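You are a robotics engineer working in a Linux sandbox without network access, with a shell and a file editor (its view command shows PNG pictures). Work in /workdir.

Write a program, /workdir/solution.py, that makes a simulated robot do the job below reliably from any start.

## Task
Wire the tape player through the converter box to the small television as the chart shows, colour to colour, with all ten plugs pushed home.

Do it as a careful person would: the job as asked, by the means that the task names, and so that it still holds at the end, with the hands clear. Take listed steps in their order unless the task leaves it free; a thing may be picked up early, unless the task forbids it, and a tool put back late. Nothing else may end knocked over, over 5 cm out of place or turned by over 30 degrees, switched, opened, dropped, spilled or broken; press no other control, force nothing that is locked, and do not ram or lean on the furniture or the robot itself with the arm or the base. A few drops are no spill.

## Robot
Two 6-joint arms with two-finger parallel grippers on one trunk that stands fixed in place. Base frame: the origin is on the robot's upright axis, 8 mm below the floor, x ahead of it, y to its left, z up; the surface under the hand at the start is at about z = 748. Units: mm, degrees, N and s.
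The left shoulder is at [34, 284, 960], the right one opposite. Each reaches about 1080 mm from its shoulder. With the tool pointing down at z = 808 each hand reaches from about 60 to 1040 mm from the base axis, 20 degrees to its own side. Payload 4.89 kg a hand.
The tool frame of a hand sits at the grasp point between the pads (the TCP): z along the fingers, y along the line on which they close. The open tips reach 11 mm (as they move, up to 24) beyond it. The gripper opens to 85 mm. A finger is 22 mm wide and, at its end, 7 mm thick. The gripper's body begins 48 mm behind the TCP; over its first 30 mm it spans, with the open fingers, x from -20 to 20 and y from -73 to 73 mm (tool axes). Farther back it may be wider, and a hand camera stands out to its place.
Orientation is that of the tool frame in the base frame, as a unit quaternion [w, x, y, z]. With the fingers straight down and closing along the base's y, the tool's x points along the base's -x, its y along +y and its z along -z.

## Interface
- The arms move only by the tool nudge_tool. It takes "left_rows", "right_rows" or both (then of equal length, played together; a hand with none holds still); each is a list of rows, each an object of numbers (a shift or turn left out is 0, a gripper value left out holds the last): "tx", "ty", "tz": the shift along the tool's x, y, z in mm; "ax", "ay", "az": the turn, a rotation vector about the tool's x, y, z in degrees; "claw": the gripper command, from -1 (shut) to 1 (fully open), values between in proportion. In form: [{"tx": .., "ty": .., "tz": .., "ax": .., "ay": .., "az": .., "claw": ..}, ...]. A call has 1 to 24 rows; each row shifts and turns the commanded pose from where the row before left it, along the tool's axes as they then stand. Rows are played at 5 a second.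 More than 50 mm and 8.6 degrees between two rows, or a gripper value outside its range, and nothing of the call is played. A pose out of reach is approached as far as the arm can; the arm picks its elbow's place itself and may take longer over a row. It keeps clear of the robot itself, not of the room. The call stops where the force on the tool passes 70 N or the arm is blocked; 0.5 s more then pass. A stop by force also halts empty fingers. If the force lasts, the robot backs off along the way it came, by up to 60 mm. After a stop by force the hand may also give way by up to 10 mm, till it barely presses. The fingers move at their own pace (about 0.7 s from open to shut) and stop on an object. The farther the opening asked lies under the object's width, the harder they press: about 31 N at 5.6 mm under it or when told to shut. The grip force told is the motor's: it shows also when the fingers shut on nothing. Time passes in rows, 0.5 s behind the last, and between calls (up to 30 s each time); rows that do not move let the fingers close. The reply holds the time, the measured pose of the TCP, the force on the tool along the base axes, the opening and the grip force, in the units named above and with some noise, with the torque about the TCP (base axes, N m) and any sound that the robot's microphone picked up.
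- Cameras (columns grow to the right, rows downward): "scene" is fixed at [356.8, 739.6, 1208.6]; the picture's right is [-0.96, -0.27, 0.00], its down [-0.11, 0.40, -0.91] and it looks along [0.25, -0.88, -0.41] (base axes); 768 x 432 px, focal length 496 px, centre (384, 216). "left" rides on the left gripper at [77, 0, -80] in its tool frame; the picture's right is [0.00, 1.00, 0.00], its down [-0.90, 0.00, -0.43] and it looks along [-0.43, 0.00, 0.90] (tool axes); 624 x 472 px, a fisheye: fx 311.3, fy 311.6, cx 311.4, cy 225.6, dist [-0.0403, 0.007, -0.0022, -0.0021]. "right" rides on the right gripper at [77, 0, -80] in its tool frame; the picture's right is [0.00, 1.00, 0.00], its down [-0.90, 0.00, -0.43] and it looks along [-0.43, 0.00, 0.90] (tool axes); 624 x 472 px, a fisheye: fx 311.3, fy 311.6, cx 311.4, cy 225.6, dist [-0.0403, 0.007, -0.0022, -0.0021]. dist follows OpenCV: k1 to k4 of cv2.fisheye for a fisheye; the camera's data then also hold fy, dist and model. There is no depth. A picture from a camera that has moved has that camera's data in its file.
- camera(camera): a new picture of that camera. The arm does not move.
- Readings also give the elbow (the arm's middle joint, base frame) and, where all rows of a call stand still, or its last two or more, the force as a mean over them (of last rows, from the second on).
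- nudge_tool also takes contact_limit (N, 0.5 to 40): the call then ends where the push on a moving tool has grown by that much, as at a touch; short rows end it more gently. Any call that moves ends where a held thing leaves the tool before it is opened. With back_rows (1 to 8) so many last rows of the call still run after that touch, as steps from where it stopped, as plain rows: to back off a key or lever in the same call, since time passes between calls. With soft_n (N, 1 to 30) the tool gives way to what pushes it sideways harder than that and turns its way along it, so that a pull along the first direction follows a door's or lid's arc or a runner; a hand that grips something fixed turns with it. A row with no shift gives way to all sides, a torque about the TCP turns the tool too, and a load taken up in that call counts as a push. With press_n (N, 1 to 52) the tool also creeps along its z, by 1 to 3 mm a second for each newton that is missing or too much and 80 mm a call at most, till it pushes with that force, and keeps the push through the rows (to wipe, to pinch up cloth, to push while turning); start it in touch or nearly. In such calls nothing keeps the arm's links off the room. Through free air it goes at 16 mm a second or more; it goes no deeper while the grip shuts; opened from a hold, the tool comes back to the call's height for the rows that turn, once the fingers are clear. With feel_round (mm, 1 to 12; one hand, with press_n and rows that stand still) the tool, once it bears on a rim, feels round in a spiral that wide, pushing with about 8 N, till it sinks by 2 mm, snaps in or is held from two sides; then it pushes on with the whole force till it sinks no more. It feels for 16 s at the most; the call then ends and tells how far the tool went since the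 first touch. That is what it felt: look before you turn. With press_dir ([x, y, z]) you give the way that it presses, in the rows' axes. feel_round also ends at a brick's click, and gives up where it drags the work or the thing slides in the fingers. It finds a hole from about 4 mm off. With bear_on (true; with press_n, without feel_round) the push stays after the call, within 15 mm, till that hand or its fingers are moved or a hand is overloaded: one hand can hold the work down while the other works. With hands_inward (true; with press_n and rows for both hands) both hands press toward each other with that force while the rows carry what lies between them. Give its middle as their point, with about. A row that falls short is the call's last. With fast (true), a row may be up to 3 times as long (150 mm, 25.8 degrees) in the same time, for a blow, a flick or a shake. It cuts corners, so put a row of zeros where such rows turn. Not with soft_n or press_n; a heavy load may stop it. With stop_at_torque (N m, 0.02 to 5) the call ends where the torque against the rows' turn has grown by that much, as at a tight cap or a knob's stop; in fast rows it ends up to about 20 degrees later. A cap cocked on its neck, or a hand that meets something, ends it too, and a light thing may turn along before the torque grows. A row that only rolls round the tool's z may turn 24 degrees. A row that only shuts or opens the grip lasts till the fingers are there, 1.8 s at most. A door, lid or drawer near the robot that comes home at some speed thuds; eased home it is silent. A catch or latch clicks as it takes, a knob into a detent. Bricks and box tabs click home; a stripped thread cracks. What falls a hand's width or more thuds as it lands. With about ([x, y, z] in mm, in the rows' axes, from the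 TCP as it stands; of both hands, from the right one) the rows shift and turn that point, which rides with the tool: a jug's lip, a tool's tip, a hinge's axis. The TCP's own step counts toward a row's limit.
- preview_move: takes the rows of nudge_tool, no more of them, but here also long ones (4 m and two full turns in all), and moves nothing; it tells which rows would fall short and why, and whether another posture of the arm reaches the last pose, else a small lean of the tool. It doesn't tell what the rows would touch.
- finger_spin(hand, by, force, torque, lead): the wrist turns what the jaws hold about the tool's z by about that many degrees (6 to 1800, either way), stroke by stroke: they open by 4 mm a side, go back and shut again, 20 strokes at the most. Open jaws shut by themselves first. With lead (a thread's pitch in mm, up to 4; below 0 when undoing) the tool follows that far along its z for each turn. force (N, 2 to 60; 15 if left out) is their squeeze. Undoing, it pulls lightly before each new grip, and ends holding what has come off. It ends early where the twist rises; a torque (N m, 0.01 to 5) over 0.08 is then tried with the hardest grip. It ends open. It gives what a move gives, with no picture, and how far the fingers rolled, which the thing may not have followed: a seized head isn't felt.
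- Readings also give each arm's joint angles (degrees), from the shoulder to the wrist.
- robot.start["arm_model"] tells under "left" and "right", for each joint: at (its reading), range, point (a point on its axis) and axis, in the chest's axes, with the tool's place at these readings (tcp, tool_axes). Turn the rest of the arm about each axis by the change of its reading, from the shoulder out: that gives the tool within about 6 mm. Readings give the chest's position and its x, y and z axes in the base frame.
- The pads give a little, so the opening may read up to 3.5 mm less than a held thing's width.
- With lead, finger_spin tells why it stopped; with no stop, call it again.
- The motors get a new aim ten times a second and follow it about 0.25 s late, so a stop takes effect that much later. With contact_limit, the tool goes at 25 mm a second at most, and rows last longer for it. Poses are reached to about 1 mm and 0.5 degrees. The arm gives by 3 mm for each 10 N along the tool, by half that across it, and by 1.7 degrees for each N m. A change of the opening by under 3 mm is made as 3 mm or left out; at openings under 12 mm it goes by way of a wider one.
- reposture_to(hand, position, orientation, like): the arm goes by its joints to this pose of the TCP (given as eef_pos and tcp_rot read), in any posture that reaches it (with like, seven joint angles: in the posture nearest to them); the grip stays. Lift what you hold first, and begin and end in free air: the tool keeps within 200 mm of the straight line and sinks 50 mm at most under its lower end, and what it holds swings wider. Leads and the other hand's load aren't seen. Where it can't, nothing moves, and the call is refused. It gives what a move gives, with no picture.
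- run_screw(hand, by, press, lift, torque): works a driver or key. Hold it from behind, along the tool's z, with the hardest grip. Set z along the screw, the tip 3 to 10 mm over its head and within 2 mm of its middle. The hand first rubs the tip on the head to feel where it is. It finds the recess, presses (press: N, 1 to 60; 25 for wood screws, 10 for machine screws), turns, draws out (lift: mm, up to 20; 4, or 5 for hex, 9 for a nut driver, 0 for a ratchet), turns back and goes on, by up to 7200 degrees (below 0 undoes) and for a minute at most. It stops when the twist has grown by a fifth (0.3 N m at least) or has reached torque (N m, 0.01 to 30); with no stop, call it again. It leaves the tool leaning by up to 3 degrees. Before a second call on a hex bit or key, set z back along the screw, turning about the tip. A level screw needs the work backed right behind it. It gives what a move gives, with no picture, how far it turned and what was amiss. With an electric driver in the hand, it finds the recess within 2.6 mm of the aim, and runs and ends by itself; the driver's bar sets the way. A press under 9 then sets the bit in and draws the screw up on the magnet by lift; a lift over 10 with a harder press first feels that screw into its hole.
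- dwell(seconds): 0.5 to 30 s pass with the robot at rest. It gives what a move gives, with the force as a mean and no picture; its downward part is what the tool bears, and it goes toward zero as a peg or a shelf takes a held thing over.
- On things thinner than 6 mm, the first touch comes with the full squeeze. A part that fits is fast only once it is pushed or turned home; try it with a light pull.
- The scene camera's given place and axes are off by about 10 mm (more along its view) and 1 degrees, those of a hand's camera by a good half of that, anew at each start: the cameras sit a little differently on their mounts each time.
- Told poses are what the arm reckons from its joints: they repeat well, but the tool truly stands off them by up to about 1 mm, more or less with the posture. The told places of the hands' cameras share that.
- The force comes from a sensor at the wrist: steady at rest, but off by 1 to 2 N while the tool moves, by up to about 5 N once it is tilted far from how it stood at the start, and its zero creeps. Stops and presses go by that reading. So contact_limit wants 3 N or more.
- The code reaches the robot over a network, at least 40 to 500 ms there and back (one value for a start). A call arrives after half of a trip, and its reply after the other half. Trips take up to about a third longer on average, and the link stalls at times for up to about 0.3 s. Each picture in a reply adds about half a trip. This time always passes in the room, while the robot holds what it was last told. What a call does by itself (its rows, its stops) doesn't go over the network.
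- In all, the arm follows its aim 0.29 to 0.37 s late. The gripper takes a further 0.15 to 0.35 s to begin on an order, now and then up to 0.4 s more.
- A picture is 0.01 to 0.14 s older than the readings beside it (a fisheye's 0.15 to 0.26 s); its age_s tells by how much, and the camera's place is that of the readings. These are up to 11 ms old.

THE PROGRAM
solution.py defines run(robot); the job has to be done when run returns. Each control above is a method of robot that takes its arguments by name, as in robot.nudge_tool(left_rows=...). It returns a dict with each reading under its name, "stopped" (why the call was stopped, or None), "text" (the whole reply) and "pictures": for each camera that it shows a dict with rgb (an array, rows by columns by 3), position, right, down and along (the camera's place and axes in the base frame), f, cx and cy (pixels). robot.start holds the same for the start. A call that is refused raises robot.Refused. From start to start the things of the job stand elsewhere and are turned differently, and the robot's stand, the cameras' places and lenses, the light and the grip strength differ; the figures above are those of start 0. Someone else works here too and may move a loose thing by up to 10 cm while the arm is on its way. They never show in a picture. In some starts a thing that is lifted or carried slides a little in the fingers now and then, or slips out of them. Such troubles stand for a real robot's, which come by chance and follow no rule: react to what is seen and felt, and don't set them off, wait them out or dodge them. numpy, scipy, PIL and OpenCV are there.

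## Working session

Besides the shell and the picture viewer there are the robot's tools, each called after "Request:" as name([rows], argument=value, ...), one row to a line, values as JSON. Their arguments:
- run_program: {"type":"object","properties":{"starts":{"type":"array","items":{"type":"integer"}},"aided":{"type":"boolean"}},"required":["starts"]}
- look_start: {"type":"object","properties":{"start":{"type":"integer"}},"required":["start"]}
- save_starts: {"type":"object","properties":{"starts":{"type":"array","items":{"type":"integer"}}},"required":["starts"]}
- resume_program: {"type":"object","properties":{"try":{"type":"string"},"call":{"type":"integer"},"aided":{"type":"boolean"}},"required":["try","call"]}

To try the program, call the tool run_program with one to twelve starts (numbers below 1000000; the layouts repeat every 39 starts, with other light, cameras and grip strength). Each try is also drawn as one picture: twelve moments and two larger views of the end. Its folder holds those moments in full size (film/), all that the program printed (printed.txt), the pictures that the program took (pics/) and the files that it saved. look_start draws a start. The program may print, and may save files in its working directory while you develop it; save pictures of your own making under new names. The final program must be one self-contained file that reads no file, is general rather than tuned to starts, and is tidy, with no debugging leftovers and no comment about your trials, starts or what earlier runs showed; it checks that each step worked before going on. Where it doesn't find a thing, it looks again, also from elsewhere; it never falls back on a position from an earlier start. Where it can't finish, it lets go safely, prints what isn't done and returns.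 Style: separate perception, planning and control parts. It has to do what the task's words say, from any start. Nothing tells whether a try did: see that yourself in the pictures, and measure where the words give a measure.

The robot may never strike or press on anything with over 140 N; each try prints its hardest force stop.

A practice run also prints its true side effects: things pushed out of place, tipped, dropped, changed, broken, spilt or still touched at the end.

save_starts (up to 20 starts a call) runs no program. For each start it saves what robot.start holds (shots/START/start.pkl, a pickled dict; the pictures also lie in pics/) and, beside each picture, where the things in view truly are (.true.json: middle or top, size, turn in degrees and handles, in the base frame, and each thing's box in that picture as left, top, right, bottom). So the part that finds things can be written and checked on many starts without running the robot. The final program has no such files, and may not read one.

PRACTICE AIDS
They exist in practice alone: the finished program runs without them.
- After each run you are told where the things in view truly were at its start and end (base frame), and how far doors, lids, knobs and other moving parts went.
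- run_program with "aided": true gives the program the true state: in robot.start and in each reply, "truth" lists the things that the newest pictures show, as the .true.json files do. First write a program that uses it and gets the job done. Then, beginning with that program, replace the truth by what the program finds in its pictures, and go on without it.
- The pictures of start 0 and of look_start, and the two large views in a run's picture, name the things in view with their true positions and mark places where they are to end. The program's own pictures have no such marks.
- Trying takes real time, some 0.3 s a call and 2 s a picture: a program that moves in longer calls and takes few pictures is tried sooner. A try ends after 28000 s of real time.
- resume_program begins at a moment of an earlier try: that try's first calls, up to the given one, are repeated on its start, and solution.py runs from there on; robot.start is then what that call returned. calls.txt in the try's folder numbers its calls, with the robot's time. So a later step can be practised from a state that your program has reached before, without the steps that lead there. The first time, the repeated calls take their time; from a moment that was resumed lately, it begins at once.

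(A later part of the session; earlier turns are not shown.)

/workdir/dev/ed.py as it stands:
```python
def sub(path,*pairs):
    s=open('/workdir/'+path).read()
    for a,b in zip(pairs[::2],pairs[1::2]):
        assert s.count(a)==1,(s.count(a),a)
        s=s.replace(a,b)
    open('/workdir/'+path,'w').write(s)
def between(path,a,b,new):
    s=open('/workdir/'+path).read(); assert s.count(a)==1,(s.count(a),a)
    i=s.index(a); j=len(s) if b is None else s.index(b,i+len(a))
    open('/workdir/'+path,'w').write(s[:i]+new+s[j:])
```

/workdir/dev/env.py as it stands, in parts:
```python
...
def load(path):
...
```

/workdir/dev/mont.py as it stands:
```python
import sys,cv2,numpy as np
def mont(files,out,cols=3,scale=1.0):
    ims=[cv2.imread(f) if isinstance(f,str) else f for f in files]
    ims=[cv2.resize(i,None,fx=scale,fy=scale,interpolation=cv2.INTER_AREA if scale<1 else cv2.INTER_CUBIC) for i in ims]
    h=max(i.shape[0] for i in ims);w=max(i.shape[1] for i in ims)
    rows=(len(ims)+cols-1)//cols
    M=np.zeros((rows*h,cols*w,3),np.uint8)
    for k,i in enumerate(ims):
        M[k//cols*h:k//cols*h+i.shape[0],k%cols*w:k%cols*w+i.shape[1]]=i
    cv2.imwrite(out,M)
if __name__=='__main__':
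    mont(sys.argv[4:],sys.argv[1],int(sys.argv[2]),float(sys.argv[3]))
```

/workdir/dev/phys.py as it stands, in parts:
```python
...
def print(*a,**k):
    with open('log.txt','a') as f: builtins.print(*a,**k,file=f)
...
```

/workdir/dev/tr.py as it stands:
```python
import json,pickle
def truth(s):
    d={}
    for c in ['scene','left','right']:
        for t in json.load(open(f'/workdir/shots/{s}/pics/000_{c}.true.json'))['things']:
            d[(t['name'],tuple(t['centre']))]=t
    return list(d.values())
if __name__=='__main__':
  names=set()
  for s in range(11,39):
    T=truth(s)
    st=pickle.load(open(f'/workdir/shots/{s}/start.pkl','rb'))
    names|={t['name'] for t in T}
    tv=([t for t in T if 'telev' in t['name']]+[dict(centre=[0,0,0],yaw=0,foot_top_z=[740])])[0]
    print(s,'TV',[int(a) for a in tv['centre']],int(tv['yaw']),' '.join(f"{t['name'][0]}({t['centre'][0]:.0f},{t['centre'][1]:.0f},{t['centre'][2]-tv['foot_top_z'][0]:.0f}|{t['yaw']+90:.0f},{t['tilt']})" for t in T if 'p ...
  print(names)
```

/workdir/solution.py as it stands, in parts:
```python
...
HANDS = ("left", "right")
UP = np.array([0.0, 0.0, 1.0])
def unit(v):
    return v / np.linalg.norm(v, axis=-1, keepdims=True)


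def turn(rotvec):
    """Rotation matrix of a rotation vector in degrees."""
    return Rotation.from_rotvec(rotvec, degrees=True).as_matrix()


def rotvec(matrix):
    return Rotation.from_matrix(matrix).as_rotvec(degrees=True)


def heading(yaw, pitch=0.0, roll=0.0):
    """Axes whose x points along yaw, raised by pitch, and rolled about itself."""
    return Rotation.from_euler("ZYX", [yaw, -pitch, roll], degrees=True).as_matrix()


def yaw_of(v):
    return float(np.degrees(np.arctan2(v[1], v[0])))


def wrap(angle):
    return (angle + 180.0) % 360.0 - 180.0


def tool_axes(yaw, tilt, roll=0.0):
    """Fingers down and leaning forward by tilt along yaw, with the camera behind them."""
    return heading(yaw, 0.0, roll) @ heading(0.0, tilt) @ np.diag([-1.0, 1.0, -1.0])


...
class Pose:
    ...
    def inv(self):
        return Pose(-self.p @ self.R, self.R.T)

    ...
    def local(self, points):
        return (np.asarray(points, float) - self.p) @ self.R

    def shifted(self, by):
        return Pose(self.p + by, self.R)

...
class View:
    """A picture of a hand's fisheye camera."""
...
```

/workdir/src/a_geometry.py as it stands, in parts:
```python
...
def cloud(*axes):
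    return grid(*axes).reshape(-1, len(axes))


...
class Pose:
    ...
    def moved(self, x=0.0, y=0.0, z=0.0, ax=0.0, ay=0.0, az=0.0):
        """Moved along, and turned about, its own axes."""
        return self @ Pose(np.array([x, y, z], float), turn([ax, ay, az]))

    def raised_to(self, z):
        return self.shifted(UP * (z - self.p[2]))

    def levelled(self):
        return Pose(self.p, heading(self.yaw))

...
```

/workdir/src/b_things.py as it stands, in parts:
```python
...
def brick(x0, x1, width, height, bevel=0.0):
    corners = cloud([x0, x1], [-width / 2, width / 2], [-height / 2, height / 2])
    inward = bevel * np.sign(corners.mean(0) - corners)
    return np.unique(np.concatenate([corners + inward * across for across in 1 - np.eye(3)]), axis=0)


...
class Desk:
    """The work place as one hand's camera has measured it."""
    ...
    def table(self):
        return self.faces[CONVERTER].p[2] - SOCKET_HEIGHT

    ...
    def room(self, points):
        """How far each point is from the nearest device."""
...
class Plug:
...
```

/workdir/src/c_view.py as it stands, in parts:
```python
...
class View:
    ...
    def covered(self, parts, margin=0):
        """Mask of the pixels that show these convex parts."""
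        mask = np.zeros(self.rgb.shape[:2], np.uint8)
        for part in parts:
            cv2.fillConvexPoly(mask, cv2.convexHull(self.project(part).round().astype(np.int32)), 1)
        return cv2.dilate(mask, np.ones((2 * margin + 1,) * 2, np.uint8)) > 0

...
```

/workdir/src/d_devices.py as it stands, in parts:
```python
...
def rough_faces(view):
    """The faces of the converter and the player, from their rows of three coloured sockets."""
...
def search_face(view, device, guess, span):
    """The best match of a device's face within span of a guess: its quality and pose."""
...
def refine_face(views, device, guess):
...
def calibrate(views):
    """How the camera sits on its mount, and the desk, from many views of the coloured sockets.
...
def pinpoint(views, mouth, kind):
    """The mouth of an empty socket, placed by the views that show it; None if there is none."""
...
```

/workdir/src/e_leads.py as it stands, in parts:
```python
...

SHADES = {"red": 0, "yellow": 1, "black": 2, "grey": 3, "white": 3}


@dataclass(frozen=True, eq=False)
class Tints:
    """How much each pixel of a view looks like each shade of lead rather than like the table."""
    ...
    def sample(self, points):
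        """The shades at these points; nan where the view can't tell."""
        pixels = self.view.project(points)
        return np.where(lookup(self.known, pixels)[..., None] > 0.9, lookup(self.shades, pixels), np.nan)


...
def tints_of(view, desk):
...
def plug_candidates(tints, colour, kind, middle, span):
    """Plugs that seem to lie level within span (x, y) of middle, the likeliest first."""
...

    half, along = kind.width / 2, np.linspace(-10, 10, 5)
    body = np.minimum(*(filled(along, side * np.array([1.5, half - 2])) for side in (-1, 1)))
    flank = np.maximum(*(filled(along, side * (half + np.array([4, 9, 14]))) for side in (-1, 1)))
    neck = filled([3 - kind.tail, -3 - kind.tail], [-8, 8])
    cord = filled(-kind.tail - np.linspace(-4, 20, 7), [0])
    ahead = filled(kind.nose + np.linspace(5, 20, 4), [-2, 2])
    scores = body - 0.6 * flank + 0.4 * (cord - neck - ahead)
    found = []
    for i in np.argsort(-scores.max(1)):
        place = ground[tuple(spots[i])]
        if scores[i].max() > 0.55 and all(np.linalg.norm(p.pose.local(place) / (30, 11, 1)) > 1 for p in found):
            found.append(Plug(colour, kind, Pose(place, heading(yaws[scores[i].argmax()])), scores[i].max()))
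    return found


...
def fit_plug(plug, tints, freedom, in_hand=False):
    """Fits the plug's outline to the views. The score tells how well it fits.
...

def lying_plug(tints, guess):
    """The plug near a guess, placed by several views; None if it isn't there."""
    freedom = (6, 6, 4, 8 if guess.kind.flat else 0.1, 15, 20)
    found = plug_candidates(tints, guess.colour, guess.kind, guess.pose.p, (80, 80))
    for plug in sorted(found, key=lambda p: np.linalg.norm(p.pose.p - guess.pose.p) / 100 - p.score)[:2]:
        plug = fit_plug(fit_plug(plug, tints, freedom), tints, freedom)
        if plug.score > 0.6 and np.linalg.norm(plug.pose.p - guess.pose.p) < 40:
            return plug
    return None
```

```bash
cd /workdir && python - <<'EOF'
import pickle
s=pickle.load(open('shots/0/start.pkl','rb'))
for h in ('left',):
    m=s['arm_model'][h]
    for k,v in m.items(): print(k,v)
print([k for k in s])
EOF
cat runs/006_start26/calls.txt | grep -i "stop\|left the\|slip" | head -5 | cut -c1-300; grep "  mv" runs/006_start*/log.txt | sed 's/.*w [0-9.]* [-0-9.]* //' | sed 's/[-0-9.]\+/N/g' | sort | uniq -c | sort -rn | head
```

```text
at [10.94, 4.0, 0.0, 104.92, 108.81, 89.94, 10.91]
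range [[-170.0, 170.0], [-95.0, 112.0], [0.0, 0.0], [2.0, 164.0], [-66.0, 273.0], [-170.0, 170.0], [-175.0, 175.0]]
point [[60.0, 420.0, 0.0], [33.8, 284.5, 0.0], [33.8, 284.5, 0.0], [87.7, 407.5, 424.0], [451.8, 337.1, 296.9], [427.7, 212.4, 296.9], [525.7, 193.4, 196.7]]
axis [[0.0, 0.0, -1.0], [0.1898, 0.9818, 0.0], [0.0, 0.0, 0.0], [0.1898, 0.9818, 0.0], [-0.1898, -0.9818, 0.0], [0.9818, -0.1898, -0.0018], [0.002, 0.0007, 1.0]]
slides [False, False, False, False, False, False, False]
tcp [525.4, 193.3, 54.6]
tool_axes [[-1.0, 0.0006, 0.002], [0.0006, 1.0, -0.0007], [-0.002, -0.0007, -1.0]]
['stopped', 'text', 'time_s', 'left_eef_pos', 'left_tcp_rot', 'left_wrist_force', 'left_ft_torque', 'left_grip_width', 'left_grasp_force', 'left_joint angles', 'left_elbow', 'right_eef_pos', 'right_tcp_rot', 'right_wrist_force', 'right_ft_torque', 'right_grip_width', 'right_grasp_force', 'right_joint angles', 'right_elbow', 'chest position', 'chest axes', 'pictures', 'arm_model']
     21 stopped in row N (right hand): the force on the tool passed its limit at N N (the readings are from after the stop); the commanded pose is now the measured one N {'stops so far': 'N, the hardest at N N', 'stopped in row N (right hand)': 'the force on the tool passed its limit at N N (the readings are from after the stop); the commanded pose is now the measured one'}
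      1 stopped in row N (right hand): the force on the tool passed its limit at N N (the readings are from after the stop); the commanded pose is now the measured one N {'left_mean force': [N, N, N], 'right_mean force': [N, N, N], 'stops so far': 'N, the hardest at N N', 'stopped in row N (right hand)': 'the force on the tool passed its limit at N N (the readings are from after the stop); the commanded pose is now the measured one'}
      1 stopped in row N (left hand): the held thing left the tool; the commanded pose is now the measured one N {'left_mean force': [N, N, N], 'right_mean force': [N, N, N], 'stopped in row N (left hand)': 'the held thing left the tool; the commanded pose is now the measured one'}
```

```bash
cd /workdir && cat > /tmp/e.py <<'EOF'
exec(open('/workdir/dev/ed.py').read())
sub('src/e_leads.py','''SHADES = {"red": 0, "yellow": 1, "black": 2, "grey": 3, "white": 3}
''','''SHADES = {"red": 0, "yellow": 1, "black": 2, "grey": 3, "white": 3}
LIGHTNESS = {"black": (-2.0, -0.4), "grey": (-0.15, 0.3), "white": (0.25, 2.0)}   # as Tints.light tells it
''')
between('src/e_leads.py','def lying_plug',None,'''def settle_plug(plug, tints):
    """A candidate fitted to the views, and marked down if it is too light or too dark for its colour."""
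    rise, pitch, roll = (4, 15, 8) if len(tints) > 1 else (0.5, 3, 1)
    for _ in range(2):
        plug = fit_plug(plug, tints, (6, 6, rise, roll if plug.kind.flat else 0.1, pitch, 20))
    spots = plug.pose.at(cloud(np.linspace(2 - plug.kind.tail, -8, 6), [-1, 1], [0]))
    light = np.median([t.view.sample(t.light, spots) for t in tints])
    expected = np.clip(light, *LIGHTNESS.get(plug.colour, (light, light)))
    return replace(plug, score=plug.score - 0.5 * abs(light - expected))


def loose_plugs(tints, colour, kinds, middle, span):
    """The plugs of a colour that lie within span (x, y) of middle, the surest first."""
    fitted = [settle_plug(candidate, tints)
              for kind in kinds for candidate in plug_candidates(tints, colour, kind, middle, span)[:5]]
    return distinct([plug for plug in fitted if plug.score > 0.65])


def distinct(plugs):
    kept = []
    for plug in sorted(plugs, key=lambda p: -p.score):
        if not any(same_place(other, plug) for other in kept):
            kept.append(plug)
    return kept


def same_place(a, b):
    return np.linalg.norm(a.pose.local(b.pose.p) / (30, 11, 30)) < 1


def held_plug(tints, plug, freedom):
    """The plug's pose in the tool's frame, from views that show it before different parts of the table."""
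    shades = np.fmin.reduce([np.where(t.known[..., None] > 0, t.shades, np.nan) for t in tints])
    merged = replace(tints[0], shades=np.nan_to_num(shades), known=np.max([t.known for t in tints], axis=0))
    return fit_plug(plug, [merged], freedom, in_hand=True)


def trace_cord(tints, plug, table, length):
    """Points 5 mm apart along a plug's cord, as far as the views show it."""
    bends = 0.2 * cloud([-1, 0, 1], [-1, 0, 1], [-1, 0, 1])
    paths = plug.pose.at([[[5 - plug.kind.tail, 0, 0], [-plug.kind.tail, 0, 0]]])
    seen = np.ones((1, 2))
    while 5 * len(paths[0]) < length:
        ways = unit(unit(paths[:, -1] - paths[:, -2])[:, None] + bends)
        ends = (paths[:, -1, None] + 5 * ways).reshape(-1, 3)
        ends[:, 2] = np.maximum(ends[:, 2], table + CORD / 2)
        shades = np.nan_to_num(np.array([t.sample(ends) for t in tints]), nan=0.3)
        evidence = np.maximum(shades[..., SHADES[plug.colour]], 0.5 * shades.max(-1)).mean(0)
        evidence -= np.tile(np.sum(bends ** 2, 1), len(paths))
        order = np.argsort(-np.repeat(seen.sum(1), len(bends)) - evidence)
        best = order[np.sort(np.unique(np.round(ends[order] / 1.2), axis=0, return_index=True)[1])[:60]]
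        paths = np.concatenate([paths[best // len(bends)], ends[best, None]], 1)
        seen = np.c_[seen[best // len(bends)], evidence[best]]
    return paths[0, 1:np.cumsum(seen[0] - 0.45).argmax() + 1]


def clutter_around(tints, plug, cord, table):
    """Points near a plug that something other than itself and its cord fills."""
    own = [*map(plug.pose.at, plug.kind.parts)]
    own += [(cord[i:i + 2, None] + brick(-2, 2, CORD, CORD)).reshape(-1, 3) for i in range(len(cord) - 1)]
    frame = plug.pose.levelled().raised_to(table)
    points = frame.at(cloud(np.arange(-130, 61, 2), np.arange(-70, 71, 2), np.arange(2, 80, 2)))
    samples = np.array([replace(t, known=t.known * ~t.view.covered(own, 3)).sample(points) for t in tints])
    witnesses = np.sum(~np.isnan(samples[..., 0]), axis=0)
    return points[(witnesses >= 2) & (np.fmin.reduce(samples).max(-1) > 0.5)]


''')
sub('src/e_leads.py','''    found = []
    for i in np.argsort(-scores.max(1)):
        place = ground[tuple(spots[i])]
        if scores[i].max() > 0.55 and all(np.linalg.norm(p.pose.local(place) / (30, 11, 1)) > 1 for p in found):
            found.append(Plug(colour, kind, Pose(place, heading(yaws[scores[i].argmax()])), scores[i].max()))
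    return found
''','''    return distinct([Plug(colour, kind, Pose(ground[tuple(spot)], heading(yaws[score.argmax()])), score.max())
                     for spot, score in zip(spots, scores) if score.max() > 0.55])
''')
EOF
python /tmp/e.py
cat > src/f_planning.py <<'EOF'
# ====================================================================== planning

CAMERA = np.array([77.0, 0.0, -80.0])       # in the tool's frame
SHOULDER = {"left": np.array([60.0, 420.0, 960.0]), "right": np.array([60.0, -420.0, 960.0])}
FULL_STRETCH = 806.0
PARKED = {"left": Pose(np.array([430.0, 500.0, 1060.0]), tool_axes(0, 0)),
          "right": Pose(np.array([430.0, -470.0, 1060.0]), tool_axes(0, 0))}
CARRY_HEIGHT = 72.0     # over the table: above the cords that leave the sockets


def spare_reach(hand, tool):
    """How much farther the arm could stretch with the tool here."""
    wrist = tool.at([0, 0, -242]) - SHOULDER[hand]
    side = -134.0 if hand == "left" else 127.0
    bearing = yaw_of(wrist) - np.degrees(np.arcsin(side / max(np.hypot(*wrist[:2]), 150)))
    across = heading(bearing)[:, 1]
    return FULL_STRETCH - np.linalg.norm(wrist - side * across - 100 * unit(np.cross(tool.R[:, 2], across)))


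def hand_balls(tool, opening):
    """Centres and radii of balls that enclose the gripper, its camera and the wrist."""
    half = opening / 2
    balls = [(0, 0, -92, 45), (0, 0, -140, 45), (0, 0, -190, 48), (0, 0, -242, 65), (83, 0, -93, 27)]
    for side in (-1, 1):
        balls += [(0, side * (half + 2), 14, 12), (0, side * (half + 7), -8, 15),
                  (0, side * (half / 2 + 25), -35, 22), (0, side * 45, -62, 24)]
    balls = np.array(balls, float)
    return tool.at(balls[:, :3]), balls[:, 3]


def clearance(desk, tool, opening):
    """How far the hand stays from the devices, and its camera from the table."""
    centres, radii = hand_balls(tool, opening)
    return min(np.min(desk.room(centres) - radii), tool.at(CAMERA)[2] - desk.table - 25)


def between(a, b, share):
    return Pose(a.p + share * (b.p - a.p), a.R @ turn(share * rotvec(a.R.T @ b.R)))


def route(desk, start, goal, opening):
    """A way to goal that swings back toward the robot as far as the devices make it."""
    needed = min(clearance(desk, start, opening), clearance(desk, goal, opening), 12) - 1
    for back in range(0, 200, 25):
        way = [between(start, goal, share).shifted([-back, 0, 0]) for share in (0.2, 0.8) if back] + [goal]
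        if all(clearance(desk, between(a, b, share), opening) >= needed
               for a, b in zip([start] + way, way) for share in np.linspace(0.1, 1, 10)):
            break
    return way


def feasible(hand, desk, tool):
    """A pose for looking near this one that the open hand can reach and that touches nothing."""
    for _ in range(60):
        if spare_reach(hand, tool) < 10:
            tool = tool.shifted(10 * unit((SHOULDER[hand] - tool.p) * (1, 1, 0)))
        elif clearance(desk, tool, FULL_OPENING) < 12:
            tool = tool.shifted([-6, 0, 2])
    return tool


def viewpoint(target, distance, yaw, tilt, roll=0.0):
    """The tool's pose from which the camera sees a target clear of the fingers."""
    axes = tool_axes(yaw, tilt, roll)
    return Pose(target - axes @ (CAMERA + distance * turn([0, -20, 0])[:, 2]), axes)


def calibration_poses(desk):
    middle = desk.faces[CONVERTER].at([0, 85, 0])
    return [viewpoint(middle + (0, y, 0), *rest) for y, *rest in (
        (0, 230, 0, 10), (0, 230, 35, 25), (0, 210, 0, 40, 25), (-90, 170, 0, 40),
        (90, 170, 0, 40), (0, 210, 0, 40, -25), (0, 230, -35, 25))]


def socket_poses(mouth):
    return [viewpoint(mouth.p, 180, mouth.yaw, 38).moved(y=side) for side in (45, -45)]


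def overview_pose(desk, y):
    face = desk.faces[CONVERTER]
    return Pose(face.at([-135, y, 200]), tool_axes(face.yaw, 0))


def plug_poses(plug):
    """Poses from which the camera looks down on a plug from all sides."""
    return [Pose(plug.pose.p + (x, y, 105), tool_axes(0, 0)) for x, y in ((60, 90), (90, 0), (60, -90), (-15, 0))]


def usual_tilt(socket):
    """The hand leans back farther at the television, to leave room for the hand that steadies it."""
    return 30.0 if socket.device is TELEVISION else 20.0


def tool_at(mouth, held, depth):
    """The tool's pose that puts the tip of the held plug this deep into a socket."""
    return mouth.moved(x=depth - held.kind.nose) @ held.pose.inv()


def fingers_at(place, tilt, lowest):
    """The tool's pose with the finger tips around a level place and their lowest corner at this height."""
    axes = tool_axes(place.yaw, tilt)
    tips = place.raised_to(lowest + FINGER_WIDTH / 2 * abs(np.sin(np.radians(tilt)))).p
    return Pose(tips - FINGER_TIP * axes[:, 2], axes)


def as_held(plug, tool):
    """The plug in the tool's frame once the fingers have shut on it and lined it up."""
    pose = tool.inv() @ Pose(plug.pose.p, heading(plug.pose.yaw, plug.pose.pitch))
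    return replace(plug, pose=Pose(pose.p * (1, 0, 1), pose.R))


@dataclass(frozen=True, eq=False)
class Grasp:
    tool: Pose
    opening: float
    snags: int                  # how much clutter the fingers would come down on or around
    cost: float
    entry: np.ndarray = None    # where beside the plug they come down, to sweep cords off it


def snags(points, tool, opening):
    """Which points the fingers meet or enclose as they come down along their length."""
    q = tool.local(points)
    return ((abs(q[:, 0]) < FINGER_WIDTH / 2 + 1.5) & (q[:, 2] < FINGER_TIP)
            & (abs(q[:, 1]) < opening / 2 + FINGER_THICKNESS + 0.5))


def drawn_back(tool, rise):
    """The tool drawn back along its fingers until it is this much higher."""
    return tool.moved(z=rise / tool.R[2, 2])


def sweep_entry(raised, tool):
    """The offset at which shut fingers get past raised cords best, and what they meet there."""
    offsets = [distance * heading(yaw)[:, 0] for distance in (12, 20, 30, 40) for yaw in range(0, 360, 30)]
    counts = [snags(raised, tool.shifted(offset), 8).sum() for offset in offsets]
    return offsets[np.argmin(counts)], min(counts)


def plan_grasp(hand, desk, plug, socket, clutter):
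    """The best grasp of a plug with which this hand can also push it into the socket, or None."""
    height = clutter[:, 2] - max(plug.pose.p[2] - PLUG_HEIGHT / 2, desk.table)
    low, raised = clutter[height < 11], clutter[height >= 11]
    options = []
    for extra, along, rise in itertools.product((0, -6, 6, -12, 12), (-1, -5, 3), (1.0, 4.5)):
        tilt = np.clip(usual_tilt(socket) + plug.pose.pitch + extra, 0, 36)
        lowest = max(plug.pose.p[2] - PLUG_HEIGHT / 2 - 2, desk.table + rise)
        tool = fingers_at(plug.pose.levelled().moved(x=along), tilt, lowest)
        seated = tool_at(desk.mouth(socket), as_held(plug, tool), plug.kind.home)
        if (min(spare_reach(hand, tool), spare_reach(hand, seated) - 6) < 0
                or min(clearance(desk, tool, plug.kind.width + 8), clearance(desk, seated, plug.kind.width) + 2) < 0):
            continue
        for slack, shift in ((16, 0), (10, 0), (6, 0), (10, 3), (10, -3)):
            opening, at = plug.kind.width + slack, tool.moved(y=shift)
            entry, met = None, snags(raised, at, opening).sum()
            if met > 2:
                entry, met = sweep_entry(raised, at)
            met += snags(low, at, opening).sum()
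            cost = met + abs(extra) / 2 + abs(along + 1) + 3 * rise - slack / 3 + abs(shift) + 6 * (entry is not None)
            options.append(Grasp(at, opening, met, cost, entry))
    return min(options, key=lambda grasp: grasp.cost, default=None)


def choose_hand(desks, plug, socket):
    """The hand that best reaches both the plug and the socket; a loose device's own side comes first."""
    def merit(hand):
        grasp = plan_grasp(hand, desks[hand], plug, socket, np.zeros((0, 3)))
        at_plug = spare_reach(hand, fingers_at(plug.pose.levelled(), 10, desks[hand].table))
        if grasp is None:
            return at_plug - 1000
        seated = tool_at(desks[hand].mouth(socket), as_held(plug, grasp.tool), 0)
        own_side = socket.device is (PLAYER if hand == "left" else TELEVISION)
        return min(at_plug, spare_reach(hand, seated)) + 500 * own_side

    return max(HANDS, key=merit)


def choose_end(desk, plugs, sockets):
    """Which plug of a lead goes into which socket next, or None if none of the plugs will do.

    The left plug takes the left socket, so that the cord doesn't cross itself. The end that
    moves away from the other goes first, so that the cord doesn't come to lie on the other plug.
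    """
    def likely(plug, socket):
        return plug.score - np.linalg.norm(plug.pose.p - desk.mouth(socket).p) / 5000

    pairs = [pair for pair in itertools.permutations(plugs, 2)
             if [p.kind for p in pair] == [s.kind for s in sockets]
             and np.linalg.norm(pair[0].pose.p - pair[1].pose.p) < 480
             and (pair[0].kind is not pair[1].kind or pair[0].pose.p[1] > pair[1].pose.p[1])]
    if pairs:
        pair = max(pairs, key=lambda pair: sum(map(likely, pair, sockets)))
        end = max((0, 1), key=lambda i: (1 - 2 * i) * (desk.mouth(sockets[i]).p - pair[1 - i].pose.p)[1])
        return pair[end], sockets[end]
    singles = [(plug, socket) for plug in plugs for socket in sockets if plug.kind is socket.kind]
    return max(singles, key=lambda single: likely(*single), default=None)


def plan_brace(hand, desk, socket, other_tools):
    """Where the shut fingers of this hand can bear down on the socket's device, or None."""
    device, face = socket.device, desk.faces[socket.device]
    others, other_radii = map(np.concatenate, zip(*(hand_balls(tool, 30) for tool in other_tools)))
    side = 1 if hand == "left" else -1
    options = []
    for y, tilt, swing in itertools.product(np.arange(device.low[1] + 10, device.high[1] - 9, 12),
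                                            (25, 40, 52, 62, 70), (-40, -25, -12, 0)):
        spot = face.at([30, y, device.high[2]])
        axes = tool_axes(yaw_of(spot - SHOULDER[hand]) + side * swing, tilt) @ turn([0, 0, side * 140])
        tool = Pose(spot + 9 * UP - FINGER_TIP * axes[:, 2], axes)
        centres, radii = hand_balls(tool, 0)
        gap = np.min(np.linalg.norm(centres[:, None] - others, axis=-1) - radii[:, None] - other_radii)
        spare = spare_reach(hand, tool)
        if spare > 0 and gap > 15:
            options.append((abs(y - socket.y) + tilt / 3 - min(gap, 50) - min(spare, 30), tool))
    return min(options, key=lambda option: option[0])[1] if options else None


EOF
cat > src/g_control.py <<'EOF'
# ====================================================================== control


class Trouble(Exception):
    """A step didn't work."""


def rows_along(start, way, step):
    rows = []
    for goal in way:
        spin = rotvec(start.R.T @ goal.R)
        count = int(np.ceil(max(np.linalg.norm(goal.p - start.p) / step, np.linalg.norm(spin) / 8, 1e-6)))
        for i in range(count):
            shift = (goal.p - start.p) / count @ start.R @ turn(spin * i / count)
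            rows.append(dict(zip(("tx", "ty", "tz", "ax", "ay", "az"), map(float, (*shift, *spin / count)))))
        start = goal
    return rows


class Arm:
    """One arm with its gripper and camera."""

    def __init__(self, robot, hand):
        self.robot, self.hand = robot, hand
        self.reply = robot.start
        self.aim = self.tool
        self.mount = np.zeros(6)
        self.desk = Desk()

    @property
    def tool(self):
        w, x, y, z = self.reply[self.hand + "_tcp_rot"]
        return Pose(np.array(self.reply[self.hand + "_eef_pos"], float), Rotation.from_quat([x, y, z, w]).as_matrix())

    @property
    def force(self):
        return np.array(self.reply.get(self.hand + "_mean force", self.reply[self.hand + "_wrist_force"]))

    @property
    def opening(self):
        return self.reply[self.hand + "_grip_width"]

    @property
    def heard_snap(self):
        return "snap" in str(self.reply.get("heard"))

    def attempt(self, *way, opening=None, step=40.0, rest=0, **options):
        """Moves through these poses, then stands for rest rows. Returns why it was stopped, or None."""
        rows = rows_along(self.aim, way, step) + [{"tx": 0.0} for _ in range(rest)]
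        if opening is not None:
            rows[0]["claw"] = 2 * opening / FULL_OPENING - 1
        for first in range(0, len(rows), 24):
            self.reply = self.robot.nudge_tool(**{self.hand + "_rows": rows[first:first + 24]}, **options)
            if self.reply["stopped"]:
                break
        self.aim = self.tool if self.reply["stopped"] or "press_n" in options else (self.aim, *way)[-1]
        dev_moved(self)  #D
        return self.reply["stopped"]

    def move(self, *way, **options):
        stopped = self.attempt(*way, **options)
        if stopped:
            raise Trouble(stopped)

    def travel(self, goal, **options):
        self.move(*route(self.desk, self.aim, goal, max(self.opening, options.get("opening", 0))), **options)

    def place(self, goal, **options):
        """Moves to goal and makes up for what the arm falls short by."""
        self.move(goal, rest=1, **options)
        for _ in range(2):
            error = goal.p - self.tool.p
            if np.linalg.norm(error) > 6:
                raise Trouble(f"the {self.hand} arm doesn't get to its place")
            if np.linalg.norm(error) > 0.3:
                self.move(self.aim.shifted(error), rest=1)

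    def grip(self, opening):
        self.attempt(opening=opening, rest=2)

    def park(self):
        if np.linalg.norm(self.aim.p - PARKED[self.hand].p) > 20:
            self.travel(PARKED[self.hand])

    def look(self):
        picture = self.robot.camera(camera=self.hand)["pictures"][self.hand]
        axes = Rotation.from_matrix(np.transpose([picture["right"], picture["down"], picture["along"]]))
        told = Pose(np.array(picture["position"], float), axes.as_matrix())
        return View(np.ascontiguousarray(picture["rgb"]), told, told.moved(*self.mount), self.tool, self.opening,
                    np.array([picture["f"], picture["fy"]]), np.array([picture["cx"], picture["cy"]]),
                    np.array(picture["dist"]))

    def look_from(self, tool):
        self.travel(feasible(self.hand, self.desk, tool), opening=FULL_OPENING, rest=2)
        return self.look()

    def tints_from(self, tools):
        return [tints_of(self.look_from(tool), self.desk) for tool in tools]


def push_in(arm, mouth, held):
    """Pushes the held plug straight at the socket in small steps, and eases off again.

    Returns "home", "rim" (the tip missed the hole), "stuck" or "yielding" (the device gives way),
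    and how deep the tip got.
    """
    inward, home = mouth.R[:, 0], held.kind.home
    arm.place(tool_at(mouth, held, -5), step=15)
    start, calm = arm.aim, arm.force
    outcome, ahead, push = None, 2.0, 0.0
    while outcome is None:
        ahead += 2.5 if push < 8 else 1.5
        arm.move(start.shifted(ahead * inward))
        depth = mouth.local((arm.tool @ held.pose).at([held.kind.nose, 0, 0]))[0]
        push = (calm - arm.force) @ inward
        note('   cmd', ahead - 5, mouth.local((arm.tool @ held.pose).at([held.kind.nose, 0, 0])).round(1), ((arm.force - calm) @ mouth.R).round(1), arm.reply.get('heard', ''))  #D
        if arm.heard_snap:
            outcome = "home"
        elif push > 13 and depth < 1.5:
            outcome = "rim"
        elif push > 36:
            outcome = "stuck"
        elif depth > home + 4:
            outcome = "yielding"
    if outcome == "home":
        arm.move(arm.aim.shifted(2.5 * inward))
        push = (calm - arm.force) @ inward
        note('   end', mouth.local((arm.tool @ held.pose).at([held.kind.nose, 0, 0])).round(1), ((arm.force - calm) @ mouth.R).round(1))  #D
    arm.move(arm.aim.shifted(-0.25 * max(push, 0) * inward))
    return outcome, depth


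EOF
cat > src/h_job.py <<'EOF'
# ====================================================================== the job


class Wiring:
    def __init__(self, robot):
        self.arms = {hand: Arm(robot, hand) for hand in HANDS}
        self.done = set()

    def take_arm(self, hand):
        """This hand's arm, with the other one out of its way."""
        self.arms[OTHER[hand]].park()
        return self.arms[hand]

    # ------------------------------------------------------------------ finding things

    def survey(self):
        for arm in self.arms.values():
            arm.move(PARKED[arm.hand], opening=FULL_OPENING)
        self.measure_desk(self.take_arm("right"))
        self.find_device(self.arms["right"], TELEVISION, self.arms["right"].desk.faces[CONVERTER].moved(y=-350))
        self.measure_desk(self.take_arm("left"))

    def measure_desk(self, arm):
        for x, y in ((590, 30), (560, 200), (560, -140), (680, 30)):
            arm.move(Pose(np.array([x, y, 950.0]), tool_axes(0, 28)), rest=2)
            views = [arm.look()]
            faces = rough_faces(views[0])
            if CONVERTER in faces:
                arm.desk.faces.update(faces)
                result = calibrate(views + [arm.look_from(tool) for tool in calibration_poses(arm.desk)])
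                if result:
                    arm.mount, desk = result
                    arm.desk = Desk(arm.desk.faces | desk.faces, desk.neutral)
                    note('desk', arm.hand, arm.mount, arm.desk.faces[CONVERTER].p, arm.desk.faces[CONVERTER].yaw)  #D
                    return
        raise Trouble("the converter and the player weren't found")

    def find_device(self, arm, device, guess):
        for y in (0, -120, 120):
            near = guess.moved(y=y)
            view = arm.look_from(viewpoint(near.at([0, 20, 35]), 340, near.yaw, 45))
            quality, face = search_face(view, device, near, 125)
            note('find', device.name, round(quality, 2), face.p, round(face.yaw, 1))  #D
            if quality > 0.55:
                return self.record(device, face)
        raise Trouble(f"the {device.name} wasn't found")

    def record(self, device, face):
        for arm in self.arms.values():
            arm.desk.faces[device] = face

    def find_mouth(self, arm, socket):
        """The exact place of an empty socket as it stands now."""
        device = socket.device
        for _ in range(2):
            views = [arm.look_from(tool) for tool in socket_poses(arm.desk.mouth(socket))]
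            quality, face = 1.0, arm.desk.faces[device]
            if device.loose:
                quality, face = refine_face(views, device, face)
            mouth = pinpoint(views, face.moved(y=socket.y), socket.kind)
            note('mouth', round(quality, 2), mouth and arm.desk.mouth(socket).local(mouth.p), round(face.yaw - arm.desk.faces[device].yaw, 1))  #D
            if mouth and quality > 0.4:
                if device.loose:
                    self.record(device, face)
                return mouth
            if device.loose:
                self.find_device(arm, device, arm.desk.faces[device])
        raise Trouble("the socket can't be seen")

    def find_plugs(self, lead, sockets):
        """Looks over the table, from the lead's own sockets outward, until it has seen the loose plugs."""
        desk = self.arms["left"].desk
        middle = np.mean([desk.faces[CONVERTER].local(desk.mouth(socket).p)[1] for socket in lead])
        plugs = []
        for y in middle + np.array([0, -170, 170, -340, 340]):
            tool = overview_pose(desk, y)
            arm = self.take_arm("left" if lead[0].device is PLAYER else "right")
            tints = arm.tints_from([tool])
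            below = tints[0].view.pose.shifted([40, 0, 0]).raised_to(desk.table + PLUG_HEIGHT / 2).p
            plugs = distinct(plugs + loose_plugs(tints, lead[0].colour, {s.kind for s in sockets}, below, (220, 300)))
            note('overview', round(y), [dev_plug(p) for p in plugs])  #D
            if sum(plug.score > 0.86 for plug in plugs) >= len(sockets):
                break
        return plugs

    # ------------------------------------------------------------------ one plug

    def pick_up(self, arm, guess, socket):
        """Grips the plug and lifts it. Returns it in the tool's frame."""
        tints = arm.tints_from(plug_poses(guess))
        found = loose_plugs(tints, guess.colour, [guess.kind], guess.pose.p, (70, 70))
        note('close', [dev_plug(p) for p in found])  #D
        if not found:
            raise Trouble("the plug isn't where it was seen")
        plug = max(found, key=lambda p: p.score - np.linalg.norm(p.pose.p - guess.pose.p) / 300)
        cord = trace_cord(tints, plug, arm.desk.table, 130)
        clutter = clutter_around(tints, plug, cord, arm.desk.table)
        grasp = plan_grasp(arm.hand, arm.desk, plug, socket, clutter)
        dev_save('pick', plug=plug, cord=cord, clutter=clutter, grasp=grasp)  #D
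        if grasp is None:
            raise Trouble("the plug can't be gripped where it lies")
        note('grasp', grasp.opening, 'snags', grasp.snags, 'cost', round(grasp.cost, 1), grasp.entry, 'cord', len(cord))  #D
        arm.travel(drawn_back(grasp.tool, 60), opening=grasp.opening if grasp.entry is None else 0, rest=2)
        arm.look()  #D
        if grasp.entry is not None:
            over = drawn_back(grasp.tool, PLUG_HEIGHT + 0.5)
            arm.move(drawn_back(grasp.tool, 60).shifted(grasp.entry))
            arm.move(over.shifted(grasp.entry), over, contact_limit=10)
            arm.grip(grasp.opening)
        else:
            arm.move(drawn_back(grasp.tool, 15), step=15)
        error = arm.aim.p - arm.tool.p
        arm.attempt(grasp.tool.shifted(error), contact_limit=8)
        arm.grip(0)
        arm.look()  #D
        held = as_held(plug, arm.tool)
        note('gripped', arm.opening, grasp.tool.local(arm.tool.p), dev_held(arm, held))  #D
        if abs(arm.opening - plug.kind.width) > 1.8:
            raise Trouble(f"the fingers shut to {arm.opening:.0f} mm on a plug of {plug.kind.width} mm")
        return held

    def carry(self, arm, held, *places):
        """Takes the plug through these poses, and stops if its cord holds it back."""
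        arm.move(*(place @ held.pose.inv() for place in places), contact_limit=10, rest=2)
        if abs(arm.opening - held.kind.width) > 2:
            raise Trouble("the plug has slipped out of the fingers")

    def inspect(self, arm, held, mouth, leeway):
        """Looks at how the plug sits between the fingers."""
        tints = []
        for x, y in ((-125, 8), (-110, -8)):
            tool = Pose(mouth.at([x, y, CARRY_HEIGHT - SOCKET_HEIGHT + FINGER_TIP]), tool_axes(mouth.yaw, 0))
            self.carry(arm, held, tool @ held.pose)
            tints.append(tints_of(arm.look(), arm.desk))
        seen = held_plug(tints, held, (leeway, 0.7, 1.5, 0.1, 6, 1))
        note('held', round(seen.score, 2), held.pose.local(seen.pose.p), rotvec(held.pose.R.T @ seen.pose.R), 'nose', held.pose.local(seen.pose.at([held.kind.nose, 0, 0])) - [held.kind.nose, 0, 0], dev_held(arm, held))  #D
        dev_save('held', held=held, seen=seen)  #D
        return seen if seen.score > 0.7 else held

    def brace(self, arm, socket, mouth, held):
        """Has the other hand bear down on the socket's device. Returns that hand's arm, or None."""
        helper = self.arms[OTHER[arm.hand]]
        tool = plan_brace(helper.hand, helper.desk, socket, [tool_at(mouth, held, d) for d in (-20, held.kind.home)])
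        if tool is None:
            note('no brace')  #D
            return None
        helper.move(tool.moved(z=-110).shifted(30 * UP), tool.shifted(15 * UP), opening=0)
        helper.attempt(tool.shifted(-12 * UP), step=3, contact_limit=4)
        note('brace', helper.desk.faces[socket.device].local(tool.at([0, 0, 24])), tool.R[:, 2], 'touch', helper.tool.p - tool.p, helper.force)  #D
        helper.attempt(rest=8, press_n=35, press_dir=list(-UP @ tool.R), bear_on=True)
        note('braced', helper.tool.p - tool.p, helper.force)  #D
        return helper

    def seat(self, arm, held, socket, mouth):
        held = self.inspect(arm, held, mouth, 1.5)
        ready = mouth.moved(x=-held.kind.nose - 20)
        self.carry(arm, held, ready.moved(x=-10, z=20), ready)
        helper = self.brace(arm, socket, mouth, held) if socket.device is TELEVISION else None
        try:
            for y, z in ((0, 0), (0, 1.5), (0, -1.5), (1.3, 0), (-1.3, 0), (0, 3), (0, -3)):
                outcome, depth = push_in(arm, mouth.moved(y=y, z=z), held)
                arm.look()  #D
                note('push', y, z, outcome, round(depth, 1), dev_held(arm, held))  #D
                if outcome == "home":
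                    return
                if outcome != "rim":
                    break
            arm.move(tool_at(mouth, held, -20), step=10)
            raise Trouble("the plug doesn't go home")
        finally:
            if helper:
                helper.move(helper.aim.shifted(30 * UP), step=10)
                helper.move(helper.aim.moved(z=-110), PARKED[helper.hand])

    def let_go(self, arm):
        if arm.opening < 40:
            arm.grip(arm.opening + 12)
        if arm.tool.p[2] < arm.desk.table + 110:
            arm.attempt(drawn_back(arm.aim, arm.desk.table + 120 - arm.aim.p[2]), step=20)

    def connect(self, lead):
        """Puts one more plug of a lead into its socket."""
        sockets = [socket for socket in lead if socket not in self.done]
        choice = choose_end(self.arms["left"].desk, self.find_plugs(lead, sockets), sockets)
        if choice is None:
            raise Trouble("no loose plug was found")
        plug, socket = choice
        arm = self.take_arm(choose_hand({hand: arm.desk for hand, arm in self.arms.items()}, plug, socket))
        note('=====', socket, arm.hand)  #D
        mouth = self.find_mouth(arm, socket)
        try:
            held = self.pick_up(arm, plug, socket)
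            lifted = drawn_back(arm.aim, 25) @ held.pose
            self.carry(arm, held, lifted, lifted.raised_to(arm.desk.table + CARRY_HEIGHT))
            self.seat(arm, held, socket, mouth)
            self.done.add(socket)
        finally:
            self.let_go(arm)

    def wire(self, lead):
        troubles = 0
        while troubles < 3 and not self.done.issuperset(lead):
            try:
                self.connect(lead)
            except Trouble as trouble:
                print(f"{lead[0].colour} lead: {trouble}")
                troubles += 1


def run(robot):
    wiring = Wiring(robot)
    dev_start(wiring)  #D
    try:
        wiring.survey()
        for lead in LEADS:
            wiring.wire(lead)
    except Trouble as trouble:
        print(trouble)
    dev_end(wiring)  #D
    for arm in wiring.arms.values():
        arm.park()
    missing = [str(socket) for socket in SOCKETS if socket not in wiring.done]
    print("Not done: " + ", ".join(missing) if missing else "All ten plugs are home.")
EOF
cat > dev/harness.py <<'EOF'


import builtins, pickle, time, sys as _sys
np.set_printoptions(precision=2,suppress=True,linewidth=250,legacy='1.25')
DEV=dict(n=0,truth=[],t=0,t0=time.time(),calls=0)
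def note(*a):
    with open('log.txt','a') as f: builtins.print(f"[{DEV['t']:.0f}s v{DEV['n']}]",*a,file=f)
def print(*a):
    note('PRINT',*a); builtins.print(*[str(x)[:90] for x in a])
def _pk(x):
    if isinstance(x,Pose): return ('Pose',x.p,x.R)
    if isinstance(x,Plug): return ('Plug',x.colour,x.kind.name,x.pose.p,x.pose.R,x.score)
    if isinstance(x,Grasp): return ('Grasp',{k:_pk(v) for k,v in x.__dict__.items()})
    return x
def dev_save(tag,**k):
    with open('data.pkl','ab') as f: pickle.dump(dict(tag=tag,n=DEV['n'],**{a:_pk(b) for a,b in k.items()}),f)
def dev_moved(arm):
    DEV['t']=arm.reply['time_s']
    if arm.reply['stopped']: note('  STOP',arm.reply['stopped'][:130],arm.force)
    if arm.reply.get('heard'): note('  HEARD',arm.reply['heard'])
    e=np.linalg.norm(arm.aim.p-arm.tool.p)
    if e>14: note('  SHORT',arm.hand,arm.aim.p-arm.tool.p,[k for k in arm.reply if k not in arm.robot.start])
def _true():
    out=[]
    for t in DEV['truth'] or []:
        if 'plug' in t['name'] and 'size' in t:
            k={(12,52):PHONO,(12,48):BARREL,(21,47):HDMI,(17,47):USB}[round(t['size'][0]),round(t['size'][2])]
            out.append(Plug(t['name'].split()[0],k,Pose(np.array(t['centre'],float),heading(t['yaw']+90,t['tilt']-90)).moved((k.tail-k.nose)/2)))
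    return out
def dev_plug(p):
    s=f"{p.kind.name} {p.pose.p.round().astype(int)} y{p.pose.yaw:.0f} p{p.pose.pitch:.0f} s{p.score:.2f}"
    t=min(_true(),key=lambda t:np.linalg.norm(t.pose.p-p.pose.p),default=None)
    if t is None: return s
    if np.linalg.norm(t.pose.p-p.pose.p)>20: return s+' FALSE'
    return s+(f" WRONG {t.colour}{t.kind.name}" if (t.colour,t.kind)!=(p.colour,p.kind) else '')+f" err{t.pose.local(p.pose.p).round(1)} {wrap(p.pose.yaw-t.pose.yaw):.0f} {p.pose.pitch-t.pose.pitch:.0f}"
def dev_held(arm,held):
    P=arm.tool@held.pose
    t=min(_true(),key=lambda t:np.linalg.norm(t.pose.p-P.p),default=None)
    if t is None: return ''
    return f"TRUE {P.local(t.pose.p).round(1)} pitch {t.pose.pitch-P.pitch:.0f} nose {(P.local(t.pose.at([t.kind.nose,0,0]))-[t.kind.nose,0,0]).round(1)}"
class _Spy:
    def __init__(s,r): s.r=r
    def __getattr__(s,k): return getattr(s.r,k)
    def camera(s,**k):
        rep=s.r.camera(**k); DEV['truth']=rep.get('truth'); return rep
_look=Arm.look
def _dev_look(arm):
    v=_look(arm); f=_sys._getframe(1)
    while f.f_code.co_name in('look_from','tints_from','<listcomp>'): f=f.f_back
    with open('views.pkl','ab') as o: pickle.dump(dict(tag=f.f_code.co_name,hand=arm.hand,png=cv2.imencode('.png',v.rgb)[1],told=(v.told.p,v.told.R),pose=(v.pose.p,v.pose.R),tool=(v.tool.p,v.tool.R),opening=v.opening,truth=DEV['truth'],t=DEV['t'],faces={k.name:(p.p,p.R) for k,p in arm.desk.faces.items()},neutral=arm.desk.neutral),o)
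    DEV['n']+=1
    return v
Arm.look=_dev_look
def dev_start(w):
    for a in w.arms.values(): a.robot=_Spy(a.robot)
def dev_end(w):
    note('END real',round(time.time()-DEV['t0']))
EOF
cat > build.py <<'EOF'
import glob,sys
s=''.join(open(f).read() for f in sorted(glob.glob('/workdir/src/*.py')))
if sys.argv[1:]==['final']: s=''.join(l for l in s.splitlines(True) if not l.rstrip().endswith('#D'))
else: s+=open('/workdir/dev/harness.py').read()+''.join(open(f).read() for f in sys.argv[1:])
compile(s,'solution.py','exec'); open('/workdir/solution.py','w').write(s); print(len(s.splitlines()),'lines')
EOF
python build.py
cat > dev/t11.py <<'EOF'
exec(open('dev/env.py').read())
from tr import truth
for s in range(39):
    tv=[t for t in truth(s) if 'telev' in t['name']]
    if not tv: continue
    tv=tv[0];Z=tv['foot_top_z'][0]
    T=Pose(np.array([*tv['centre'][:2],Z+42]),heading(tv['yaw']+90)).moved(-70)
    desk=Desk({TELEVISION:T,CONVERTER:T.moved(y=355),PLAYER:T.moved(y=535)});line=f'{s} {T.p.round()}'
    for so,h in ((SOCKETS[3],'right'),(SOCKETS[5],'right'),(SOCKETS[0],'left')):
        m=desk.mouth(so);p=Plug(so.colour,so.kind,m.moved(-120,0,-36));t0=time.time()
        g=plan_grasp(h,desk,p,so,np.zeros((0,3)))
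        if g is None: line+=' NOGRASP';continue
        held=as_held(p,g.tool);b=plan_brace(OTHER[h],desk,so,[tool_at(m,held,d) for d in(-20,9)])
        line+=' | tilt %.0f '%np.degrees(np.arccos(-g.tool.R[2,2]))+('NOBRACE' if b is None else 'y %.0f tilt %.0f spare %.0f'%(desk.faces[so.device].local(b.at([0,0,24]))[1],np.degrees(np.arccos(-b.R[2,2])),spare_reach(OTHER[h],b)))
    print(line)
EOF
python dev/t11.py
```

```text
1338 lines
0 [ 719. -353.  790.] | tilt 30 y 47 tilt 40 spare 35 | tilt 30 y 107 tilt 25 spare 29 | tilt 20 y -70 tilt 52 spare 161
1 [ 776. -355.  785.] | tilt 30 y 47 tilt 52 spare 27 | tilt 30 y 95 tilt 40 spare 32 | tilt 20 y -70 tilt 52 spare 141
2 [ 850. -271.  789.] | tilt 30 y 47 tilt 52 spare 30 | tilt 30 y 95 tilt 52 spare 35 | tilt 20 NOBRACE
3 [ 839. -412.  791.] | tilt 30 y 107 tilt 62 spare 1 | tilt 30 y 107 tilt 62 spare 1 | tilt 20 NOBRACE
4 [ 752. -354.  781.] | tilt 30 y 47 tilt 62 spare 29 | tilt 30 y 107 tilt 40 spare 34 | tilt 20 y -70 tilt 52 spare 153
5 [ 799. -321.  782.] | tilt 30 y 47 tilt 52 spare 37 | tilt 30 y 95 tilt 40 spare 42 | tilt 20 NOBRACE
6 [ 859. -401.  774.] | tilt 30 y 119 tilt 62 spare 18 | tilt 30 y 131 tilt 62 spare 23 | tilt 20 NOBRACE
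7 [ 779. -240.  776.] | tilt 30 y 47 tilt 40 spare 41 | tilt 30 y 107 tilt 25 spare 40 | tilt 20 y -58 tilt 52 spare 0
8 [ 744. -292.  783.] | tilt 30 y 47 tilt 40 spare 44 | tilt 30 y 95 tilt 25 spare 30 | tilt 20 y -70 tilt 52 spare 139
9 [ 745. -424.  776.] | tilt 30 y 59 tilt 62 spare 29 | tilt 30 y 107 tilt 52 spare 36 | tilt 20 y -70 tilt 52 spare 173
10 [ 798. -384.  792.] | tilt 30 y 59 tilt 62 spare 21 | tilt 30 y 107 tilt 52 spare 25 | tilt 20 y -70 tilt 52 spare 113
12 [ 841. -366.  779.] | tilt 30 y 95 tilt 62 spare 31 | tilt 30 y 107 tilt 62 spare 25 | tilt 20 NOBRACE
13 [ 849. -279.  791.] | tilt 30 y 59 tilt 52 spare 32 | tilt 30 y 95 tilt 52 spare 30 | tilt 20 y -70 tilt 52 spare 48
14 [ 715. -415.  775.] | tilt 30 y 47 tilt 62 spare 30 | tilt 30 y 107 tilt 40 spare 30 | tilt 20 y -70 tilt 52 spare 176
15 [ 779. -286.  775.] | tilt 30 y 47 tilt 40 spare 49 | tilt 30 y 95 tilt 25 spare 31 | tilt 20 y -70 tilt 52 spare 127
16 [ 777. -214.  780.] | tilt 30 y 47 tilt 25 spare 40 | tilt 30 y 95 tilt 25 spare 53 | tilt 20 y -70 tilt 52 spare 61
17 [ 775. -346.  774.] | tilt 30 y 47 tilt 52 spare 40 | tilt 30 y 95 tilt 40 spare 48 | tilt 20 NOBRACE
18 [ 752. -347.  772.] | tilt 30 y 47 tilt 62 spare 27 | tilt 30 y 107 tilt 40 spare 26 | tilt 20 y -58 tilt 52 spare 93
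19 [ 889. -245.  776.] | tilt 30 y 59 tilt 62 spare 29 | tilt 30 y 107 tilt 62 spare 28 | tilt 20 NOBRACE
20 [ 893. -338.  775.] | tilt 30 y 107 tilt 62 spare 12 | tilt 30 y 107 tilt 62 spare 12 | tilt 20 NOBRACE
21 [ 837. -383.  787.] | tilt 30 y 107 tilt 62 spare 20 | tilt 30 y 107 tilt 62 spare 20 | tilt 20 y -70 tilt 52 spare 65
23 [ 859. -408.  783.] | tilt 30 y 131 tilt 62 spare 7 | tilt 30 y 131 tilt 62 spare 3 | tilt 20 NOBRACE
24 [ 809. -356.  787.] | tilt 30 y 59 tilt 62 spare 25 | tilt 30 y 107 tilt 52 spare 24 | tilt 20 y -70 tilt 52 spare 45
25 [ 914. -269.  790.] | tilt 30 y 59 tilt 62 spare 9 | tilt 30 y 107 tilt 62 spare 22 | tilt 20 NOBRACE
26 [ 788. -476.  789.] | tilt 30 y 119 tilt 62 spare 3 | tilt 30 y 131 tilt 62 spare 7 | tilt 20 NOBRACE
27 [ 756. -348.  789.] | tilt 30 y 47 tilt 62 spare 27 | tilt 30 y 95 tilt 52 spare 48 | tilt 20 y -70 tilt 52 spare 128
28 [ 732. -342.  781.] | tilt 30 y 47 tilt 52 spare 29 | tilt 30 y 107 tilt 40 spare 33 | tilt 20 y -46 tilt 62 spare 73
29 [ 827. -399.  778.] | tilt 30 y 119 tilt 62 spare 14 | tilt 30 y 119 tilt 62 spare 14 | tilt 20 y -70 tilt 52 spare 51
30 [ 825. -313.  790.] | tilt 30 y 59 tilt 62 spare 30 | tilt 30 y 107 tilt 62 spare 29 | tilt 20 y -70 tilt 52 spare 26
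31 [ 808. -157.  791.] | tilt 30 y 47 tilt 25 spare 46 | tilt 30 y 95 tilt 25 spare 57 | tilt 20 y -70 tilt 52 spare 4
32 [ 833. -315.  774.] | tilt 30 y 47 tilt 62 spare 36 | tilt 30 y 95 tilt 40 spare 34 | tilt 20 y 242 tilt 52 spare 4
33 [ 821. -367.  776.] | tilt 30 y 59 tilt 62 spare 14 | tilt 30 y 107 tilt 62 spare 29 | tilt 20 y -70 tilt 52 spare 70
34 [ 765. -320.  778.] | tilt 30 y 47 tilt 62 spare 36 | tilt 30 y 107 tilt 40 spare 33 | tilt 20 y -58 tilt 52 spare 66
35 [ 845. -323.  777.] | tilt 30 y 59 tilt 62 spare 29 | tilt 30 y 107 tilt 52 spare 32 | tilt 20 y -70 tilt 52 spare 45
36 [ 786. -302.  775.] | tilt 30 y 47 tilt 52 spare 27 | tilt 30 y 95 tilt 40 spare 31 | tilt 20 y -70 tilt 52 spare 75
37 [ 907. -306.  787.] | tilt 30 y 119 tilt 62 spare 16 | tilt 30 y 119 tilt 62 spare 16 | tilt 20 NOBRACE
38 [ 841. -410.  784.] | tilt 30 y 95 tilt 62 spare 6 | tilt 30 y 119 tilt 62 spare 24 | tilt 20 NOBRACE
```

```bash
cd /workdir && wc -l src/*.py
```

```text
  117 src/a_geometry.py
  127 src/b_things.py
   81 src/c_view.py
  183 src/d_devices.py
  201 src/e_leads.py
  217 src/f_planning.py
  132 src/g_control.py
  223 src/h_job.py
 1281 total
```

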